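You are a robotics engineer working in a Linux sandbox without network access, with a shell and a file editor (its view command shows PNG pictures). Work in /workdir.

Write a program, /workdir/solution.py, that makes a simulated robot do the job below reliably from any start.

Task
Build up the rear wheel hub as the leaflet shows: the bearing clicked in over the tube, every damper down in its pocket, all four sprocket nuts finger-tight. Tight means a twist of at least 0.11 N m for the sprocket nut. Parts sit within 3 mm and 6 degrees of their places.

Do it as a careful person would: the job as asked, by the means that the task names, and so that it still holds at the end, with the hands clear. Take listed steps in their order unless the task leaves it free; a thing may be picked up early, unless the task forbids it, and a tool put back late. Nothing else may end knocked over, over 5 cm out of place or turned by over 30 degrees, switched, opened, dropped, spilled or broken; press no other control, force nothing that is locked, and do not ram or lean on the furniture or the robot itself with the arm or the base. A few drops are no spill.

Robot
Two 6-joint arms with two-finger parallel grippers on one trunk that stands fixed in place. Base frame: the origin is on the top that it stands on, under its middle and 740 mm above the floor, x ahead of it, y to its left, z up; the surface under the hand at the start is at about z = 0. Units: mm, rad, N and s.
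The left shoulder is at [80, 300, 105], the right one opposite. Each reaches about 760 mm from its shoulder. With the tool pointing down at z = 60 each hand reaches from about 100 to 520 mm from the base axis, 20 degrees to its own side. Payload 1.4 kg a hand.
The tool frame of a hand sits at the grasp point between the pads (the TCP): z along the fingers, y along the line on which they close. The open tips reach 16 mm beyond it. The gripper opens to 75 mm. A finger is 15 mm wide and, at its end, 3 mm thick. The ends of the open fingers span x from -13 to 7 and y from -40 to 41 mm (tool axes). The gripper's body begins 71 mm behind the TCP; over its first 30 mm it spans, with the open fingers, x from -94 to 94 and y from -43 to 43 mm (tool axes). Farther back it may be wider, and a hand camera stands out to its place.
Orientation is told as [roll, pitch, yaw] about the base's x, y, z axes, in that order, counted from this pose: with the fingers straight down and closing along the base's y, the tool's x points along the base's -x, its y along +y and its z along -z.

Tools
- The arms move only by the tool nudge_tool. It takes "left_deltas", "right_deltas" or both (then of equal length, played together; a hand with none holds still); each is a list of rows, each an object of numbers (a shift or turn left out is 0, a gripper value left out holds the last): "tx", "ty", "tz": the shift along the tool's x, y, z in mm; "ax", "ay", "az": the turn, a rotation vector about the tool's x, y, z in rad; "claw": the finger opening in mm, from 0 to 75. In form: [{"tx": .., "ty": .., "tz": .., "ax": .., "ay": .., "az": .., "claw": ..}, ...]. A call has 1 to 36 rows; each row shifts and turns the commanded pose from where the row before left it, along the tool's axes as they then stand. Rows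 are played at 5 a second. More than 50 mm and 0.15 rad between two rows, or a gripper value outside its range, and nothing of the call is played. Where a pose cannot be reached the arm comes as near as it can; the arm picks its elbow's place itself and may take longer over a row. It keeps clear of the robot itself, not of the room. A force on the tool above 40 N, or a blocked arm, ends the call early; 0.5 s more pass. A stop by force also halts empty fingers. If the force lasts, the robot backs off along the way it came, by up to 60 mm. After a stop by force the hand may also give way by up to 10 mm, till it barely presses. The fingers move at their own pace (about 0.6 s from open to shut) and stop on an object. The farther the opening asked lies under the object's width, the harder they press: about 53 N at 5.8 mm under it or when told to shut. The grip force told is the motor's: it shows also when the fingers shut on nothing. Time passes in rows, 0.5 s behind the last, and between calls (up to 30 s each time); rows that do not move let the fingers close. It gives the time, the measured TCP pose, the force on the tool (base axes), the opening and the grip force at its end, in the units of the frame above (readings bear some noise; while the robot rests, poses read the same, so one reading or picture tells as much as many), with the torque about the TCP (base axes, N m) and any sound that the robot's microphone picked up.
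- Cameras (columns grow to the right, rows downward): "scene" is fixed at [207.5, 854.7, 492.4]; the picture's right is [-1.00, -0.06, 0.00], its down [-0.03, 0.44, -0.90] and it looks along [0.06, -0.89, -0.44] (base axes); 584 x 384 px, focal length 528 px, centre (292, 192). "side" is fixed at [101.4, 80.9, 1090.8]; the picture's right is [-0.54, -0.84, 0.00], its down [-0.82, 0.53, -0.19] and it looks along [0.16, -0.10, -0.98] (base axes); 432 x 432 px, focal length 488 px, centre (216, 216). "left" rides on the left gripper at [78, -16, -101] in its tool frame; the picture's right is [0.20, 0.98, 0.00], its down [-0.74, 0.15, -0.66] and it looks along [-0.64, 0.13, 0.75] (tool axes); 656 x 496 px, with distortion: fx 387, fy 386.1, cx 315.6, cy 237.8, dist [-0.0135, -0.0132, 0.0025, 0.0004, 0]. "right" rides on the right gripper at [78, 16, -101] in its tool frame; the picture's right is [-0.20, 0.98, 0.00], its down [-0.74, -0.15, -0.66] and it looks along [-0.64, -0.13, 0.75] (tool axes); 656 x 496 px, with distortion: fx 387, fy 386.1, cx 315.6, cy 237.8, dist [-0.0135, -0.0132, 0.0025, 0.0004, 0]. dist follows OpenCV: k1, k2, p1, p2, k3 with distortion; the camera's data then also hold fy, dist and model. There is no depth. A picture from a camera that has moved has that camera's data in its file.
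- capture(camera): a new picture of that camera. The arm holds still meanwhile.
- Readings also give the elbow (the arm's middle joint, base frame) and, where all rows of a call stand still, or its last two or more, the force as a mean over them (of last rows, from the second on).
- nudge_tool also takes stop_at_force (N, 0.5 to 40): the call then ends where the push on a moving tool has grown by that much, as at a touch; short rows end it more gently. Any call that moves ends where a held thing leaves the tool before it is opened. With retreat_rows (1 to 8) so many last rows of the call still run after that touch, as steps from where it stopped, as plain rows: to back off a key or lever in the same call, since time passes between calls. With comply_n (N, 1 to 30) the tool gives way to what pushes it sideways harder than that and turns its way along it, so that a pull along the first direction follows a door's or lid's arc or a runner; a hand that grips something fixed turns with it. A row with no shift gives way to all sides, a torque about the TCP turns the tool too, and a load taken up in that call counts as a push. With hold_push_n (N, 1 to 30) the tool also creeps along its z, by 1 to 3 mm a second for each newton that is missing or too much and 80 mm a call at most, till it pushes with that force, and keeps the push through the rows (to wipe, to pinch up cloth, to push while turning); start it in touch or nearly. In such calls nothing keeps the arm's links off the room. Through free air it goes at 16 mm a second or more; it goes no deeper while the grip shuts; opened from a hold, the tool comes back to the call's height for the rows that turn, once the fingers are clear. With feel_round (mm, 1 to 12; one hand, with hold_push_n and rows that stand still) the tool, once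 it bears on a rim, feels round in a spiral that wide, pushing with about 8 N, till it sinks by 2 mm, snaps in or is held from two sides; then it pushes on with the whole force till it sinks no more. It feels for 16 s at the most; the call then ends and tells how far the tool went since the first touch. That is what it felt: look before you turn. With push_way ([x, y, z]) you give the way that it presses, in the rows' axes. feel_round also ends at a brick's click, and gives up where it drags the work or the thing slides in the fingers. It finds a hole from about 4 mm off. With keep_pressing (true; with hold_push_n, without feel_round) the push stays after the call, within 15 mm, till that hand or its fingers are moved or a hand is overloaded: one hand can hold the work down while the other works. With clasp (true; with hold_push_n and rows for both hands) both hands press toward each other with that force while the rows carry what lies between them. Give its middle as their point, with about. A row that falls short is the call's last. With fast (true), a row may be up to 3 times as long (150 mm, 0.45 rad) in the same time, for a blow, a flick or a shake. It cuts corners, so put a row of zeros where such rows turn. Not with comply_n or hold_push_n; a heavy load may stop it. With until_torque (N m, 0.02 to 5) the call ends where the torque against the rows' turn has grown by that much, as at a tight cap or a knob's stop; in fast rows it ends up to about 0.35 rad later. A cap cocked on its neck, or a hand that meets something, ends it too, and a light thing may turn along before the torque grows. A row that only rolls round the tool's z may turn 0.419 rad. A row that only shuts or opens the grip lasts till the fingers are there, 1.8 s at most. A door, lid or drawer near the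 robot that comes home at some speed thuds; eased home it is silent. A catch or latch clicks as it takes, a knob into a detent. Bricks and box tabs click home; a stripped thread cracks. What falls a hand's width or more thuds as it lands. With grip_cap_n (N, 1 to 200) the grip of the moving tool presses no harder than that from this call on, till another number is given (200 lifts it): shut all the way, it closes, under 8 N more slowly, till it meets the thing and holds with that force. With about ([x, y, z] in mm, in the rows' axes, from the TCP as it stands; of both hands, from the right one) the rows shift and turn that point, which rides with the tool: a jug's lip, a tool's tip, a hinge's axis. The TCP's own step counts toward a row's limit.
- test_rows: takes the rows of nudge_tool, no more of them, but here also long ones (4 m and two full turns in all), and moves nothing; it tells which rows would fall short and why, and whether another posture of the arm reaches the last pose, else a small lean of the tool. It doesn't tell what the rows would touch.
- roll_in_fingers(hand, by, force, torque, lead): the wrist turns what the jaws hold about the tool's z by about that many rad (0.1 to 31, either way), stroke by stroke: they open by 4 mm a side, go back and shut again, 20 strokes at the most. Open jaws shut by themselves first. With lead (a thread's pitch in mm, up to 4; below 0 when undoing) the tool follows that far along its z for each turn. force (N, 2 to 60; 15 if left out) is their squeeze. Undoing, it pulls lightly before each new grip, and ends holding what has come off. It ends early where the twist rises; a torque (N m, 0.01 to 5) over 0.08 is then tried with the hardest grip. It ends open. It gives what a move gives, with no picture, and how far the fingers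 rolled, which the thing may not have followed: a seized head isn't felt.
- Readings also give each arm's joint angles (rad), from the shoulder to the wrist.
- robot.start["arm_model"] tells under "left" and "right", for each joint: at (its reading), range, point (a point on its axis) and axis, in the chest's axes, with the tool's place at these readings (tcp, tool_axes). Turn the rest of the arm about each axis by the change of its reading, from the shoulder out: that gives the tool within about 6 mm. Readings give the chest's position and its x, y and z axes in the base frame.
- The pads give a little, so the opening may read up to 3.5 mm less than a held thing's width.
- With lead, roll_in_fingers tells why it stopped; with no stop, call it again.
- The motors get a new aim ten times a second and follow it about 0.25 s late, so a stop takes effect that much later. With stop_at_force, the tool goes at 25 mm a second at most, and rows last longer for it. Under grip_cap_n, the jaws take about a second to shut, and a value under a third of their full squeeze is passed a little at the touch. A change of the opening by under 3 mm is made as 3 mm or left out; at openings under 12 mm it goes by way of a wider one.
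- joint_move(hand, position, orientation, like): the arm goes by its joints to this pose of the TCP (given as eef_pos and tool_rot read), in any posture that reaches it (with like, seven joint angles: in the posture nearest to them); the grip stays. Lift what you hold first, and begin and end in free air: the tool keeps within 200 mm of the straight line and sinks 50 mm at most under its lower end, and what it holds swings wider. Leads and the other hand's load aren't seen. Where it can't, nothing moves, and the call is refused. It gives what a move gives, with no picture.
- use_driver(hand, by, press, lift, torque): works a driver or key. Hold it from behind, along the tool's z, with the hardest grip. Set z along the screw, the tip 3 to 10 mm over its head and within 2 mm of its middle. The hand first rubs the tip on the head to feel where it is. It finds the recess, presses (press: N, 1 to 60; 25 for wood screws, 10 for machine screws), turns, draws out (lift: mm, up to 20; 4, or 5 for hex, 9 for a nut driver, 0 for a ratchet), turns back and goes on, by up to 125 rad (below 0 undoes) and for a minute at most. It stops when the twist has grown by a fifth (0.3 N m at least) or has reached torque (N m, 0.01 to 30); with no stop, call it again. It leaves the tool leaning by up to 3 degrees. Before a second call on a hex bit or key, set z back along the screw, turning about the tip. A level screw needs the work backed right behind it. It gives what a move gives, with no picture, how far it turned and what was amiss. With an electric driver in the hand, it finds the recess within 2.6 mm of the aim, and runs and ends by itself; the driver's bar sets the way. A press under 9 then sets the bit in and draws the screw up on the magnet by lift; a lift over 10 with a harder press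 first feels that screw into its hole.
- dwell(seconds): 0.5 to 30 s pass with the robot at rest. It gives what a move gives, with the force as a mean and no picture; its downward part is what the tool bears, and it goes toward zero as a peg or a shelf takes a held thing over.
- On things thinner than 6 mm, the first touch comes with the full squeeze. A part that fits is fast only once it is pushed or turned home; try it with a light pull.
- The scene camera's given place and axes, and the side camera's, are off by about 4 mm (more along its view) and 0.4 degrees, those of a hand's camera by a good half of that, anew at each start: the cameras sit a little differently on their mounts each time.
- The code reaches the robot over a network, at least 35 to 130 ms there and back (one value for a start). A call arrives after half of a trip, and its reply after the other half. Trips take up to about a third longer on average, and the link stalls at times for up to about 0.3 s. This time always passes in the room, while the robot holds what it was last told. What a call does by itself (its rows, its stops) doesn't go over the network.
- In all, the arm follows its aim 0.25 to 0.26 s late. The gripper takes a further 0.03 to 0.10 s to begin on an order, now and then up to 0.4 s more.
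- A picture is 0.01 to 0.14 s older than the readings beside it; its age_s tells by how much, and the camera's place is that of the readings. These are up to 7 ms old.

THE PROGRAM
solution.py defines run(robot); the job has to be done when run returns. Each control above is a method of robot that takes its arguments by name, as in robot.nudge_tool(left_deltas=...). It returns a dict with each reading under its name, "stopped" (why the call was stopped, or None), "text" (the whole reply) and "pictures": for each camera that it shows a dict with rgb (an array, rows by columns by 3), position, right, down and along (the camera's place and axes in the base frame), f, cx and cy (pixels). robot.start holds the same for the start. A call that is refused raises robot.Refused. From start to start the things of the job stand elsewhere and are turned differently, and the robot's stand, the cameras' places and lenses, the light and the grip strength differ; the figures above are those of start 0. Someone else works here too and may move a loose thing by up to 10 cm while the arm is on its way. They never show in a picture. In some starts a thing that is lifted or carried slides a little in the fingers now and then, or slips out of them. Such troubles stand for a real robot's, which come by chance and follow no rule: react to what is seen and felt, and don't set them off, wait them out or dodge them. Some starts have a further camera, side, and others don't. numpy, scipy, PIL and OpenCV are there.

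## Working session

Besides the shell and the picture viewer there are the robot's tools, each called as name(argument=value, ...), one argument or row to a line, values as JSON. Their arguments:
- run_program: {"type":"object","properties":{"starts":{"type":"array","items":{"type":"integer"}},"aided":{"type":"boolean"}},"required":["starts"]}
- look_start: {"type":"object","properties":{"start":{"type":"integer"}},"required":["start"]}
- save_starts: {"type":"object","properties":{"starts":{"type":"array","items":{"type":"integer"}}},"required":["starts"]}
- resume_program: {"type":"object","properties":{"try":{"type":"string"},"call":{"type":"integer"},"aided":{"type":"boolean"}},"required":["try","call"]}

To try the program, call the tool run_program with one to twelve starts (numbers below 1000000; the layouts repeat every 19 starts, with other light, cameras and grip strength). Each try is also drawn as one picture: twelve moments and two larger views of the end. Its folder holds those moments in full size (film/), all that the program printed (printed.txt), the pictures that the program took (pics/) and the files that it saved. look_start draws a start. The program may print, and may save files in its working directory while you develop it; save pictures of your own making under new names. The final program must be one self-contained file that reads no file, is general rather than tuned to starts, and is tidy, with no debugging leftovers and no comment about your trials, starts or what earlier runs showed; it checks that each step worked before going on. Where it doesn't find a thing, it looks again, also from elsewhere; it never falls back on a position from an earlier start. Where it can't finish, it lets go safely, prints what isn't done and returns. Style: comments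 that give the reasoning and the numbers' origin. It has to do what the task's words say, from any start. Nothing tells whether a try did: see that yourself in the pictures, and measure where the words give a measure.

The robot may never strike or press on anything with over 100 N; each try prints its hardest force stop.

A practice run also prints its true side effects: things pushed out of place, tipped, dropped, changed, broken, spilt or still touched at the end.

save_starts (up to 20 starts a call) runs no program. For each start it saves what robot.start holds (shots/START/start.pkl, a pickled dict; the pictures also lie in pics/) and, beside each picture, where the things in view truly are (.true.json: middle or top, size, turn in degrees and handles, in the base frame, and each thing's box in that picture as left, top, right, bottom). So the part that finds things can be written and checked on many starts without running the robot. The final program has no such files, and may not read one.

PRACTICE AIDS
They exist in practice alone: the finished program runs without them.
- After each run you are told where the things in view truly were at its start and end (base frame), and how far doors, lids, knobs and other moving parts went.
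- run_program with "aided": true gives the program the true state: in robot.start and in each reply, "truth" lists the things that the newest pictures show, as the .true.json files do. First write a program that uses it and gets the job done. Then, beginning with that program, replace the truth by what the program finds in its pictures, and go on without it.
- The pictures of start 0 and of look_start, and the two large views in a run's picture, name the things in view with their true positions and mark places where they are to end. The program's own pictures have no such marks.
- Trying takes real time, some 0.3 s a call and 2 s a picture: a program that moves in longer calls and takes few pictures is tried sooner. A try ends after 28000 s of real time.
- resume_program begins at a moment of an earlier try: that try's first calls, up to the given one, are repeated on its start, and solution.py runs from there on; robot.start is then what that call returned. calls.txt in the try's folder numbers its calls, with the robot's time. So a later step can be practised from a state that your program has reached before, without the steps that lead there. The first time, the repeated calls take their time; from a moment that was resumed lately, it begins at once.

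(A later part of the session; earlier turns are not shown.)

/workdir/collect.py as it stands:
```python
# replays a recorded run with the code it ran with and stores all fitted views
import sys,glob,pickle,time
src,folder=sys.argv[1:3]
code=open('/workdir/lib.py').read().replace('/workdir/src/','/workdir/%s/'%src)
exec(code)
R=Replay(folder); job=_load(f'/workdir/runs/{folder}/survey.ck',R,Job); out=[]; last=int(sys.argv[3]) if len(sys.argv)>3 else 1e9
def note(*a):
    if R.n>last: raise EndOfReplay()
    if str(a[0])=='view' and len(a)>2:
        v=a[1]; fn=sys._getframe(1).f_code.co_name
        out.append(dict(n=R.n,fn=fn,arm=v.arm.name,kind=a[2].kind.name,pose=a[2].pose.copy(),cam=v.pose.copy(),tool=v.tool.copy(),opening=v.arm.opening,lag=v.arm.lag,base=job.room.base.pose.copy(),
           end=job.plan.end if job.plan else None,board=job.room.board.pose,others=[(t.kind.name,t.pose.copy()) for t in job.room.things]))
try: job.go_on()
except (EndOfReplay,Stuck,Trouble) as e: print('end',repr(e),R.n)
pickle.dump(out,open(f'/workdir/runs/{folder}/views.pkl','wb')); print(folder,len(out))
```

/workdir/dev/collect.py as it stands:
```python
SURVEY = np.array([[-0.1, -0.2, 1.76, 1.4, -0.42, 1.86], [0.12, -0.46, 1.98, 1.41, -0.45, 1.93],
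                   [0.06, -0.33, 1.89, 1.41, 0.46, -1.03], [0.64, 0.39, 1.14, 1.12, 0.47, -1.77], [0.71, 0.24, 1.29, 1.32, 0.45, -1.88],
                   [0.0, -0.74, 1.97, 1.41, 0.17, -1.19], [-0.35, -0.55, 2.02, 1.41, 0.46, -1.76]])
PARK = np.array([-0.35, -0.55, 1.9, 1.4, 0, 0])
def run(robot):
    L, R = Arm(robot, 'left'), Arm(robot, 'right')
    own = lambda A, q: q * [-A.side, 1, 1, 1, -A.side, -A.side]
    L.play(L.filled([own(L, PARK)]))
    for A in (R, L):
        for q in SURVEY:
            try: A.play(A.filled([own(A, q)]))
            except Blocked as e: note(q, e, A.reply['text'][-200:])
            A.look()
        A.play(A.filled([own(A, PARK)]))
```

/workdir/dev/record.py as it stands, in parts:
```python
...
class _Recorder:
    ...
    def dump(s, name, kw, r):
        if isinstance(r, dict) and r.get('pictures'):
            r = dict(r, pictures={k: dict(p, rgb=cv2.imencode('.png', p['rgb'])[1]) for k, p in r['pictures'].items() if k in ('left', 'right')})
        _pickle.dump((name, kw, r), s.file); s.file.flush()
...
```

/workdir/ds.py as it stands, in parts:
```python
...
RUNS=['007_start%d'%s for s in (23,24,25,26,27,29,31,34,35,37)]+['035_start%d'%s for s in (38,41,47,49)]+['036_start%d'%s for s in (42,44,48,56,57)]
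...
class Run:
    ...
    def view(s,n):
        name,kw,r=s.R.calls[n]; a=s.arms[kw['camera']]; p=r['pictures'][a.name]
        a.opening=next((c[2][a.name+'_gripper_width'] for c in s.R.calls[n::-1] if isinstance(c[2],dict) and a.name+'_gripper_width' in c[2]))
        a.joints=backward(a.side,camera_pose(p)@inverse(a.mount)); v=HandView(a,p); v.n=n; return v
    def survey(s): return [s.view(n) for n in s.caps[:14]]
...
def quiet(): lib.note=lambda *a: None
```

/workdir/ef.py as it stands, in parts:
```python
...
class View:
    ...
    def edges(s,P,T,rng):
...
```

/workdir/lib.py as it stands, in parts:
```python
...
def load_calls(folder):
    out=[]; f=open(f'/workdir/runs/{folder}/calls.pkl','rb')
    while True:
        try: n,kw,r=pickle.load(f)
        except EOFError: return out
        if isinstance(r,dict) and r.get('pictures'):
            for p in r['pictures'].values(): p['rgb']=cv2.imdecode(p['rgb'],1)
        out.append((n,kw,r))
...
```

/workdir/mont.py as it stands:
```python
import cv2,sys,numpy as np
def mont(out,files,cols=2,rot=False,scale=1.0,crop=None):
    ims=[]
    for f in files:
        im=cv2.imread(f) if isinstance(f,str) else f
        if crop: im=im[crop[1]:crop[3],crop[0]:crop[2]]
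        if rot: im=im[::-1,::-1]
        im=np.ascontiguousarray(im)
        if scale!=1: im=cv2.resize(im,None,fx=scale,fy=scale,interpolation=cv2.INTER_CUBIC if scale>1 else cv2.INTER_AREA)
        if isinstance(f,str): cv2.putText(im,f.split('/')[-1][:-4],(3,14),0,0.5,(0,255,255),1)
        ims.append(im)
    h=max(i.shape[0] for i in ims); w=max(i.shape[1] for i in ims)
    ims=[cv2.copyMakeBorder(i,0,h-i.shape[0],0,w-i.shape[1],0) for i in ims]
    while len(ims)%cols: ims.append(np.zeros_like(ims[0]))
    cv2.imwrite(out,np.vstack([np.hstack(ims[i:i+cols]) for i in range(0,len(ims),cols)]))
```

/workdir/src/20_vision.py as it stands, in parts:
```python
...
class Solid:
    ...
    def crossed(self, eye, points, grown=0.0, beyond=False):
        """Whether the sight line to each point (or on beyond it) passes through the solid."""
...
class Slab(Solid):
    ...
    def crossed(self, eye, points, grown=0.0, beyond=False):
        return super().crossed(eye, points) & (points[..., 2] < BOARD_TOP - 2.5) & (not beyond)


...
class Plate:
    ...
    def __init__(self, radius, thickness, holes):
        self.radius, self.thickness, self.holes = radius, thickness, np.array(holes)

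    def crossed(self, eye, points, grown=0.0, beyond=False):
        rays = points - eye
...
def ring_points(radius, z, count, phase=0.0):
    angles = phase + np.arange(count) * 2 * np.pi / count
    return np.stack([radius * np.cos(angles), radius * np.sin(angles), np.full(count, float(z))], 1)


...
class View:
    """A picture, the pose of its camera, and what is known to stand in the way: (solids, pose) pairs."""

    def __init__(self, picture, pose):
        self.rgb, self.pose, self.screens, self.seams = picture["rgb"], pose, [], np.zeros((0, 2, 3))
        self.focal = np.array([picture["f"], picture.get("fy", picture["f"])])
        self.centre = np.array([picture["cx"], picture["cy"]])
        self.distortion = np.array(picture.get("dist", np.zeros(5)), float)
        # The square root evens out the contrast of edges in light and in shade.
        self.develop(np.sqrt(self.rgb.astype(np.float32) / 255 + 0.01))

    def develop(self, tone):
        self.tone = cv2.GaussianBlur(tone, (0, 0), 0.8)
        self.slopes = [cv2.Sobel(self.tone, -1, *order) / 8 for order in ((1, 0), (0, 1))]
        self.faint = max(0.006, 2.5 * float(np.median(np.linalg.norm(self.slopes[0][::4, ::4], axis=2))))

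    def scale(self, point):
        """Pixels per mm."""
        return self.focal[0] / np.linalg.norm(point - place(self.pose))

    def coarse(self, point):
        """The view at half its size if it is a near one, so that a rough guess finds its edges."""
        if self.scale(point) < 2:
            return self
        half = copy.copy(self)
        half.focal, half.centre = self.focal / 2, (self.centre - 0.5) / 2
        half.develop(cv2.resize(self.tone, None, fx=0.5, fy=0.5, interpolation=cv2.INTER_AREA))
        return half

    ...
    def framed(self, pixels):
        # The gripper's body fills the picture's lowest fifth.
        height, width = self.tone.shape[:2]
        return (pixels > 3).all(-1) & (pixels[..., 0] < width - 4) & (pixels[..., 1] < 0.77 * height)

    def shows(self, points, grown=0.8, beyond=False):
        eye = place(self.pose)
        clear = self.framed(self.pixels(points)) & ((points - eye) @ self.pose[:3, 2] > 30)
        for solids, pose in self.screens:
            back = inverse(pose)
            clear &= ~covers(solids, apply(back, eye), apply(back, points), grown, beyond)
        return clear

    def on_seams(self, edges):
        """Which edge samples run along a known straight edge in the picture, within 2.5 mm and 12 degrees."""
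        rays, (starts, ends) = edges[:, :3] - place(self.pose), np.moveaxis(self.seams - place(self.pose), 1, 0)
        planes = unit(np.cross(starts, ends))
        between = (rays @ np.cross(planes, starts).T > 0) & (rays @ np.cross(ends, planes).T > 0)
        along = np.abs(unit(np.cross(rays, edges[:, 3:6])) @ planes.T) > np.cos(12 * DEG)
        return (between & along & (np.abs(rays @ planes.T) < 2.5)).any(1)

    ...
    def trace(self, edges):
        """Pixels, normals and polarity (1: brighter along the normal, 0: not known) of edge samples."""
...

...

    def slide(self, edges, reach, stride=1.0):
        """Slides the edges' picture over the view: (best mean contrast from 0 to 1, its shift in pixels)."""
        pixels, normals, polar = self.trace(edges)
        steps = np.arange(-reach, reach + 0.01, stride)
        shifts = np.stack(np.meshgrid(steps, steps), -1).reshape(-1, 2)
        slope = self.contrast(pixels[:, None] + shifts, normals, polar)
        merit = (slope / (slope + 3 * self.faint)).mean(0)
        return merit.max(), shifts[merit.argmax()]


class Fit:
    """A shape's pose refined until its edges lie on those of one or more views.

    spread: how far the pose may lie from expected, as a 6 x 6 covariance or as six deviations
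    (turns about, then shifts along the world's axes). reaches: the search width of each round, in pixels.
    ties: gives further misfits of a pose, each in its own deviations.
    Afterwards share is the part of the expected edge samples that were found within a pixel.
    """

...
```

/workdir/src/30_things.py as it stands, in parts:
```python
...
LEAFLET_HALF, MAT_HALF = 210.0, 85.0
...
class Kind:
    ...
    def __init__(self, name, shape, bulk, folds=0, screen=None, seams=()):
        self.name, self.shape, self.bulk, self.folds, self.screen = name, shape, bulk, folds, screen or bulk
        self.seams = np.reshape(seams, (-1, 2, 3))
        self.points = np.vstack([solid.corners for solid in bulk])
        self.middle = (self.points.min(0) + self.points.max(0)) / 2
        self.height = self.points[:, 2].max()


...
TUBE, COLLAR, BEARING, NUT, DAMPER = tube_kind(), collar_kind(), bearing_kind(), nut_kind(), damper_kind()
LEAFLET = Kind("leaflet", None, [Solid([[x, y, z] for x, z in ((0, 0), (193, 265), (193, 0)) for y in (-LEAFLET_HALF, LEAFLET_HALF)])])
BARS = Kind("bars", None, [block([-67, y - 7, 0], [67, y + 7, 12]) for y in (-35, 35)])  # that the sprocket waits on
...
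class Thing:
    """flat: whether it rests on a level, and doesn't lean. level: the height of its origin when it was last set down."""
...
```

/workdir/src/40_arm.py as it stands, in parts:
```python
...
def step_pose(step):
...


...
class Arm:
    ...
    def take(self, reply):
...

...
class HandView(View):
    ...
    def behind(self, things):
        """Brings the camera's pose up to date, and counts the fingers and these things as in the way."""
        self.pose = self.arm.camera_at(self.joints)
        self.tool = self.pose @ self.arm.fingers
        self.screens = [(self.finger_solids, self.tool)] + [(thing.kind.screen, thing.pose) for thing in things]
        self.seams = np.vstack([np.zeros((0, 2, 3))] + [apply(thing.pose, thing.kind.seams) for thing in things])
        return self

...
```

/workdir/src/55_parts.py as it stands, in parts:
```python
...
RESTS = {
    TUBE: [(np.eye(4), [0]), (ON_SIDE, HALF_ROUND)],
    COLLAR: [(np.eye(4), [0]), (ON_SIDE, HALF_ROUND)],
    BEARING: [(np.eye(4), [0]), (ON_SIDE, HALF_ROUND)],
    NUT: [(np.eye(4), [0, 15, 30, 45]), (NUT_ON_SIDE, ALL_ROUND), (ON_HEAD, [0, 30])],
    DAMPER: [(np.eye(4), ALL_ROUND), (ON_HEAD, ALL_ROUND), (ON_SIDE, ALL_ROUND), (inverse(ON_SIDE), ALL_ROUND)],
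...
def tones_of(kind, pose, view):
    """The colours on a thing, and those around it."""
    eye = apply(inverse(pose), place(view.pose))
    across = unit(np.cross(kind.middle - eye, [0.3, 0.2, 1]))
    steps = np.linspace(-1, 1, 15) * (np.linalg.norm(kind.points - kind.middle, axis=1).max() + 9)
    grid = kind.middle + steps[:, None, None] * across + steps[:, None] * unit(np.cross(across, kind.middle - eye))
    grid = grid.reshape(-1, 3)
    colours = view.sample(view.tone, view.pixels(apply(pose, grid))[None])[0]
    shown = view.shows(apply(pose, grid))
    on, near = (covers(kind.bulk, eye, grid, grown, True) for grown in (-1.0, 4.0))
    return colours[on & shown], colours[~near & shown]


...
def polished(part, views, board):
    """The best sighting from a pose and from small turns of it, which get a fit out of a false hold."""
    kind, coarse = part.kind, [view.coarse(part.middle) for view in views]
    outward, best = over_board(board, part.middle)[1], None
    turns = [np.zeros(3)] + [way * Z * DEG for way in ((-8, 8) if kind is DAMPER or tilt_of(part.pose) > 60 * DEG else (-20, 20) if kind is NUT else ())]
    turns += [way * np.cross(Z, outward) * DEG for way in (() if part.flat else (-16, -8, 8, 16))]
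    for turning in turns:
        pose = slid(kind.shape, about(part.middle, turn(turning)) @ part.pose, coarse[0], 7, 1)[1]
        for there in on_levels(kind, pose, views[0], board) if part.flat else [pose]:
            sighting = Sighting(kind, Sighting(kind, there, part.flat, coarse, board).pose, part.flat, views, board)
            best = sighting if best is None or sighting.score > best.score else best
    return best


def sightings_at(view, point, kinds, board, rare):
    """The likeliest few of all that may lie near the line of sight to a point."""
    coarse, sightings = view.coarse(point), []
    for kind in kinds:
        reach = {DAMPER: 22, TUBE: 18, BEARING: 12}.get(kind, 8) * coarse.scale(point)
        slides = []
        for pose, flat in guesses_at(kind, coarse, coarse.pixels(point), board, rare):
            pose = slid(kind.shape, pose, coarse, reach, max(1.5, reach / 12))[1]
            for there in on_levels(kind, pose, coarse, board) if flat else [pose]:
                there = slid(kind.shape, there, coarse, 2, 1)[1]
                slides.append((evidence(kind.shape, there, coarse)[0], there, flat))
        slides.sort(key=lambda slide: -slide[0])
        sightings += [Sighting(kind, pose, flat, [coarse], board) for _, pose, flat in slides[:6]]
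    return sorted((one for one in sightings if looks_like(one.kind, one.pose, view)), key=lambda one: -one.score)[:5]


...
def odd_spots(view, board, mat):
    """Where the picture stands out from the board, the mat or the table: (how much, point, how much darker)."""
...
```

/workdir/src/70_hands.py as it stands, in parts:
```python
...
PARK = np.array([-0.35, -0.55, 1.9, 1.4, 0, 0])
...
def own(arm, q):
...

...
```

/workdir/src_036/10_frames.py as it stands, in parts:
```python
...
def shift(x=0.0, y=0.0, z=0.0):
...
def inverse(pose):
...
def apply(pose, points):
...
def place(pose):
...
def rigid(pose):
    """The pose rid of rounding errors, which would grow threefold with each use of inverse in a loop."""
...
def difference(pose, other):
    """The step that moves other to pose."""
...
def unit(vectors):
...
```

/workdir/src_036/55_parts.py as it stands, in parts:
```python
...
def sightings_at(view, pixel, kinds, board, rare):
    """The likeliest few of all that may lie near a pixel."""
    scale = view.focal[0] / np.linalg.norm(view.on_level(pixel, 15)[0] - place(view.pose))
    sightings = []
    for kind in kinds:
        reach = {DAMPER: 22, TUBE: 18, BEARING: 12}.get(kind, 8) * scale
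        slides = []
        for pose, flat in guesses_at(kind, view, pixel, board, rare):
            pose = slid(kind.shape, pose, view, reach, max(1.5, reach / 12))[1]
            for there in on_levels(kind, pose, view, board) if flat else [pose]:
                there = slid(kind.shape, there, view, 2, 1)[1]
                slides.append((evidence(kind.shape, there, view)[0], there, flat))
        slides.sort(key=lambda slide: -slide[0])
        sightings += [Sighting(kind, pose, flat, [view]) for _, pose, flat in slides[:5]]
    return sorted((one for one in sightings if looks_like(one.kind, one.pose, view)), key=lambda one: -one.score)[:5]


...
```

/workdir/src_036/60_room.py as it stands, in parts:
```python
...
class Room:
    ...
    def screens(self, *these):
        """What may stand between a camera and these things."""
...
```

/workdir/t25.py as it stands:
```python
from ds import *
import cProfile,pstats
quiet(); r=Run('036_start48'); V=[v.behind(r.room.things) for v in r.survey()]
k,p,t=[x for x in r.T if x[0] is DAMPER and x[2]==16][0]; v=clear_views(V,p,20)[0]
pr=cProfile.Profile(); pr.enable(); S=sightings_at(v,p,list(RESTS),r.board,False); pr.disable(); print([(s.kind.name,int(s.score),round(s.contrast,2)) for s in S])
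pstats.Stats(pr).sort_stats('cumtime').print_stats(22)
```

```bash
cd /workdir; python3 - <<'E'
def sub(f,a,b,n=1):
    s=open(f).read(); assert s.count(a)>=1,(f,a); assert n==0 or s.count(a)==n,(f,a,s.count(a)); open(f,'w').write(s.replace(a,b))
f='src/20_vision.py'
sub(f,"        self.radius, self.thickness, self.holes = radius, thickness, np.array(holes)\n","        self.radius, self.thickness, self.holes = radius, thickness, np.array(holes)\n        self.middle = np.array([0, 0, thickness / 2])\n")
s=open(f).read(); a=s.index('    def shows(self'); b=s.index('    def on_seams')
s=s[:a]+'''    def hide_behind(self, screens):
        """screens: what stands in the way, as (solids, pose) pairs."""
        eye = place(self.pose)
        self.screens = [(solid, inverse(pose)) for solids, pose in screens for solid in solids]
        self.balls = np.reshape([[*apply(pose, solid.middle) - eye, solid.radius] for solids, pose in screens for solid in solids], (-1, 4))

    def shows(self, points, grown=0.8, beyond=False):
        eye = place(self.pose)
        clear = self.framed(self.pixels(points)) & ((points - eye) @ self.pose[:3, 2] > 30)
        if clear.any():
            # Only a solid whose ball reaches into the cone of these sight lines can hide any.
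            rays, distances = unit(points[clear] - eye), np.linalg.norm(self.balls[:, :3], axis=1)
            axis, sizes = unit(rays.mean(0)), (self.balls[:, 3] + 2 * grown + 1) / distances
            aside = np.arccos(np.clip(self.balls[:, :3] @ axis / distances, -1, 1)) - np.arccos(min((rays @ axis).min(), 1))
            for k in np.flatnonzero((sizes > 1) | (aside < np.arcsin(np.minimum(sizes, 1)))):
                solid, back = self.screens[k]
                clear[clear] = ~solid.crossed(apply(back, eye), apply(back, points[clear]), grown, beyond)
        return clear

'''+s[b:]
a=s.index('    def slide(self'); b=s.index('class Fit:')
s=s[:a]+'''    def edge_maps(self):
        """The contrast at each pixel, from 0 to 255: for 16 ways to the brighter side, then for 8 with either side brighter."""
        if self.maps is None:
            self.maps = np.zeros((24,) + self.tone.shape[:2], np.uint8)
            for k, (x, y, _) in enumerate(ring_points(1, 0, 16)[:8]):
                slope = cv2.addWeighted(self.slopes[0], x, self.slopes[1], y, 0)
                size, rising = np.sqrt(cv2.transform(slope * slope, np.ones((1, 3)))), cv2.transform(slope, np.ones((1, 3))) > 0
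                self.maps[16 + k] = 255 * size / (size + 3 * self.faint)
                self.maps[k], self.maps[8 + k] = self.maps[16 + k] * rising, self.maps[16 + k] * ~rising
        return self.maps

    def slide(self, edges, reach, stride=1.0):
        """Slides the edges' picture over the view: (best mean contrast from 0 to 1, its shift in pixels)."""
        pixels, normals, polar = self.trace(edges)
        ways = np.rint(np.arctan2(normals[:, 1], normals[:, 0]) * 8 / np.pi).astype(int)
        steps, (height, width) = np.arange(-reach, reach + 0.01, stride), self.tone.shape[:2]
        columns, rows = (np.clip(np.rint(pixels[:, k, None] + steps), 0, end - 1).astype(np.int32) for k, end in enumerate((width, height)))
        rows += np.where(polar, ways % 16, 16 + ways % 8)[:, None].astype(np.int32) * height
        merit = self.edge_maps().take(rows[:, :, None] * width + columns[:, None]).mean(0) / 255
        row, column = np.unravel_index(merit.argmax(), merit.shape)
        return merit.max(), steps[[column, row]]


'''+s[b:]
open(f,'w').write(s)
sub(f,'''        self.rgb, self.pose, self.screens, self.seams = picture["rgb"], pose, [], np.zeros((0, 2, 3))
''','''        self.rgb, self.pose = picture["rgb"], pose
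        self.screens, self.balls, self.seams = [], np.zeros((0, 4)), np.zeros((0, 2, 3))
''')
sub(f,'''    """A picture, the pose of its camera, and what is known to stand in the way: (solids, pose) pairs."""''','''    """A picture, the pose of its camera, and what is known to stand in the way."""''')
sub(f,"        self.tone = cv2.GaussianBlur(tone, (0, 0), 0.8)\n","        self.tone, self.maps = cv2.GaussianBlur(tone, (0, 0), 0.8), None\n")
sub(f,'''    def coarse(self, point):
        """The view at half its size if it is a near one, so that a rough guess finds its edges."""
        if self.scale(point) < 2:
            return self
''','''    def coarse(self, thing):
        """The view at half its size if a thing looks large in it, so that a rough guess finds its edges."""
        if self.scale(thing.middle) * thing.kind.radius < 55:
            return self
''')
f='src/40_arm.py'
sub(f,"        self.screens = [(self.finger_solids, self.tool)] + [(thing.kind.screen, thing.pose) for thing in things]\n","        self.hide_behind([(self.finger_solids, self.tool)] + [(thing.kind.screen, thing.pose) for thing in things])\n")
f='src/30_things.py'
sub(f,"        self.height = self.points[:, 2].max()\n","        self.height, self.radius = self.points[:, 2].max(), np.linalg.norm(self.points - self.middle, axis=1).max()\n")
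sub(f,'''for y in (-LEAFLET_HALF, LEAFLET_HALF)])])''','''for y in (-LEAFLET_HALF, LEAFLET_HALF)])],
               seams=[[[0.73 * z, y, z] for y in (-LEAFLET_HALF, LEAFLET_HALF)] for z in (-2, 3, 8)])''')
f='src/55_parts.py'
sub(f,"(np.linalg.norm(kind.points - kind.middle, axis=1).max() + 9)","(kind.radius + 9)")
sub(f,"[view.coarse(part.middle) for view in views]","[view.coarse(part) for view in views]")
sub(f,'''    coarse, sightings = view.coarse(point), []
    for kind in kinds:
''','''    sightings = []
    for kind in kinds:
        coarse = view.coarse(Thing(kind, shift(*point - kind.middle)))
''')
E
python3 t25.py | cut -c1-150 | grep -v "^$"
```

```text
[('damper', 79, np.float64(0.68)), ('damper', 73, np.float64(0.66)), ('damper', 35, np.float64(0.52)), ('damper', 32, np.float64(0.51)), ('tube', 23, 
         648190 function calls (647974 primitive calls) in 3.456 seconds
   Ordered by: cumulative time
   List reduced from 241 to 22 due to restriction <22>
   ncalls  tottime  percall  cumtime  percall filename:lineno(function)
        1    0.007    0.007    3.456    3.456 /workdir/src/55_parts.py:151(sightings_at)
      288    0.013    0.000    1.430    0.005 /workdir/src/20_vision.py:350(slid)
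      555    0.018    0.000    1.172    0.002 /workdir/src/20_vision.py:248(edges_of)
       27    0.003    0.000    1.017    0.038 /workdir/src/55_parts.py:119(__init__)
      159    0.167    0.001    0.954    0.006 /workdir/src/55_parts.py:52(evidence)
       27    0.040    0.001    0.854    0.032 /workdir/src/20_vision.py:309(__init__)
      555    0.064    0.000    0.711    0.001 /workdir/src/20_vision.py:140(seen_from)
      288    0.068    0.000    0.602    0.002 /workdir/src/20_vision.py:288(slide)
     3796    0.382    0.000    0.560    0.000 /workdir/src/20_vision.py:17(crossed)
     1291    0.018    0.000    0.522    0.000 /workdir/src/20_vision.py:70(covers)
     2897    0.188    0.000    0.516    0.000 /workdir/src/20_vision.py:194(pixels)
    23427    0.463    0.000    0.463    0.000 {method 'reduce' of 'numpy.ufunc' objects}
      585    0.077    0.000    0.425    0.001 /workdir/src/20_vision.py:223(shows)
     1014    0.015    0.000    0.367    0.000 /workdir/src/20_vision.py:150(<genexpr>)
      555    0.038    0.000    0.321    0.001 /workdir/src/20_vision.py:253(trace)
     5122    0.088    0.000    0.226    0.000 /workdir/src/10_frames.py:31(inverse)
      648    0.002    0.000    0.159    0.000 /workdir/src/20_vision.py:326(<genexpr>)
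      324    0.015    0.000    0.157    0.000 /workdir/src/20_vision.py:342(linearised)
      108    0.020    0.000    0.155    0.001 /workdir/src/20_vision.py:265(match)
      288    0.148    0.001    0.148    0.001 {method 'take' of 'numpy.ndarray' objects}
```

```bash
cd /workdir; cat > t26.py <<'E'
# candidates at all odd spots of the surveys
from ds import *
import sys
quiet(); cv2.setNumThreads(1)
for name in RUNS[int(sys.argv[1])::2]:
    r=Run(name); V=[v.behind(r.room.things) for v in r.survey()]; t0=time.time(); spots=[]; tried=[]; out=[]
    for v in V:
        for size,point,darkness in odd_spots(v,r.board,r.room.mat.pose):
            room=v.shows(point+ring_points(28,0,8)).mean(); spots.append((min(size,.6)*room**2/np.linalg.norm(place(v.pose)-point),v,point,darkness,size))
    for merit,v,point,darkness,size in sorted(spots,key=lambda s:-s[0]):
        d=dict(n=v.n,point=point,size=size,darkness=darkness,merit=merit,S=None,hidden=not v.shows(point[None],6.0,True)[0]); out.append(d)
        if sum(np.linalg.norm(point-o)<18 for o in tried)>1 or d['hidden']: continue
        tried.append(point)
        S=sightings_at(v,point,[k for k in RESTS if darkness>.2 or not k.shape.dark],r.board,False)
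        d['S']=[(s.kind.name,s.pose,s.flat,s.score,s.contrast) for s in S]
    pickle.dump(out,open(f'/workdir/runs/{name}/cands.pkl','wb')); print(name,len(spots),len(tried),round(time.time()-t0),flush=True)
E
export OMP_NUM_THREADS=1 OPENBLAS_NUM_THREADS=1; python3 t26.py 0 > v/c0.txt 2>&1 & python3 t26.py 1 > v/c1.txt 2>&1 & sleep 240; cat v/c0.txt v/c1.txt
```

```text
007_start23 113 50 64
007_start25 138 58 80
007_start27 105 45 49
007_start24 118 53 94
007_start26 116 54 62
007_start29 108 51 67
```

```bash
cd /workdir; cat > t27.py <<'E'
# lag between my dead-reckoned command and the readings, after long moves
from lib import *
import sys
for name in sys.argv[1:]:
    C=load_calls(name); R=type('R',(),dict(start=C[0][2])); arms={k:Arm(R,k) for k in('left','right')}; L=[]
    for n,(nm,kw,r) in enumerate(C):
        if nm!='nudge_tool' or not isinstance(r,dict): continue
        h='left' if 'left_deltas' in kw else 'right'; a=arms[h]; o=arms['left' if h=='right' else 'right']; before=o.told; o.take(r)
        for x in kw[h+'_deltas']: a.aim=rigid(a.aim@step_pose(np.array([x[k] for k in('ax','ay','az','tx','ty','tz')])))
        a.take(r)
        if r['stopped'] or 'out of reach' in r['text']: a.aim=a.told; print(n,h,'STOP; idle arm moved',difference(o.told,before)*[57,57,57,1,1,1])
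        elif C[n-1][0]=='test_rows':
            e=difference(a.told,a.aim)*[57,57,57,1,1,1]; L.append(e)
            if n>300: print(n,h,e,'park' if np.abs(a.joints-own(a,PARK)).max()<.08 else '')
    print('rms first 25',np.sqrt((np.array(L[:25])**2).mean(0)),'max',np.abs(L[:25]).max(0))
E
python3 t27.py 036_start57
```

```text
305 left [ 0.24 -0.18  0.81  3.17 -0.11 -0.87] park
307 right [ 0.08 -0.02 -0.04  1.6   2.7  -4.5 ] 
320 right [ 0.02  0.06  0.29  0.18 -0.21 -3.88] 
361 right STOP; idle arm moved [ 0.   0.   0.  -0.1  0.2  0. ]
379 right STOP; idle arm moved [0.  0.  0.  0.  0.1 0. ]
390 right [ 0.01  0.03  0.85  3.57 -0.99 -0.67] park
392 left [ 0.24 -0.19  0.22  6.96  1.35 -2.33] 
406 left [ 0.38 -0.13  0.42  4.44 -0.97 -1.65] 
432 left STOP; idle arm moved [-0.   -0.   -0.11 -0.2  -0.2   0.  ]
451 left STOP; idle arm moved [ 0.   0.   0.  -0.1 -0.2  0. ]
464 left [ 0.43 -0.11  0.78  0.57 -3.71  1.23] park
466 right [-0.11  0.12  0.57  0.37  1.24 -0.8 ] 
476 right [ 0.04  0.04  0.71 -0.52  1.25 -1.02] 
525 right STOP; idle arm moved [ 0.02 -0.05  0.    0.    0.    0.1 ]
538 right [-0.46  0.03  0.37  1.53 -0.96  2.11] 
550 right [-0.25  0.09  0.3   1.51  1.27  0.18] 
611 right STOP; idle arm moved [0. 0. 0. 0. 0. 0.]
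628 right [ 0.23 -0.35  0.51  4.59 -0.11 -1.67] 
639 right [ 0.17 -0.18  0.44 -1.12 -2.26  0.79] 
651 right [ 0.2  -0.32  0.52  1.32 -1.2   1.53] 
661 right [ 0.09 -0.06  0.27  4.57 -2.99 -2.37] park
rms first 25 [0.13 0.15 0.22 1.1  1.64 2.43] max [0.31 0.37 0.39 2.17 4.44 4.87]
```

```bash
cd /workdir && ls -la src dev && wc -l src/*.py && cat v/c0.txt v/c1.txt | tail -40; ps aux | grep python | head
```

```text
dev:
total 40
drwxr-xr-x  2 agent agent 4096 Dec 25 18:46 .
drwxr-xr-x 12 agent agent 4096 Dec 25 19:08 ..
-rw-r--r--  1 agent agent  773 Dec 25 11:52 collect.py
-rw-r--r--  1 agent agent  899 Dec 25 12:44 e1.py
-rw-r--r--  1 agent agent 1853 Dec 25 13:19 e2.py
-rw-r--r--  1 agent agent 1378 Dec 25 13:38 e3.py
-rw-r--r--  1 agent agent 1815 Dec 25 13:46 e4.py
-rw-r--r--  1 agent agent  473 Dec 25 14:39 e5.py
-rw-r--r--  1 agent agent 4274 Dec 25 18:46 record.py

src:
total 156
drwxr-xr-x  2 agent agent  4096 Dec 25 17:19 .
drwxr-xr-x 12 agent agent  4096 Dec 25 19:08 ..
-rw-r--r--  1 agent agent  5256 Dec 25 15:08 10_frames.py
-rw-r--r--  1 agent agent 19707 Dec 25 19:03 20_vision.py
-rw-r--r--  1 agent agent 10622 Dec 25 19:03 30_things.py
-rw-r--r--  1 agent agent 12112 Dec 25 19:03 40_arm.py
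-rw-r--r--  1 agent agent  8755 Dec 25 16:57 50_landmarks.py
-rw-r--r--  1 agent agent 14053 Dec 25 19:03 55_parts.py
-rw-r--r--  1 agent agent  4656 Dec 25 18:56 60_room.py
-rw-r--r--  1 agent agent 15175 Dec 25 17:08 65_plans.py
-rw-r--r--  1 agent agent 16421 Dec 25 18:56 70_hands.py
-rw-r--r--  1 agent agent 23275 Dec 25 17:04 80_job.py
   143 src/10_frames.py
   364 src/20_vision.py
   196 src/30_things.py
   252 src/40_arm.py
   174 src/50_landmarks.py
   242 src/55_parts.py
    82 src/60_room.py
   267 src/65_plans.py
   278 src/70_hands.py
   458 src/80_job.py
  2456 total
007_start23 113 50 64
007_start25 138 58 80
007_start27 105 45 49
007_start31 133 60 81
007_start24 118 53 94
007_start26 116 54 62
007_start29 108 51 67
007_start34 114 50 93
agent     8225  0.0  0.0   4320  2616 ?        S    19:09   0:00 grep python
```

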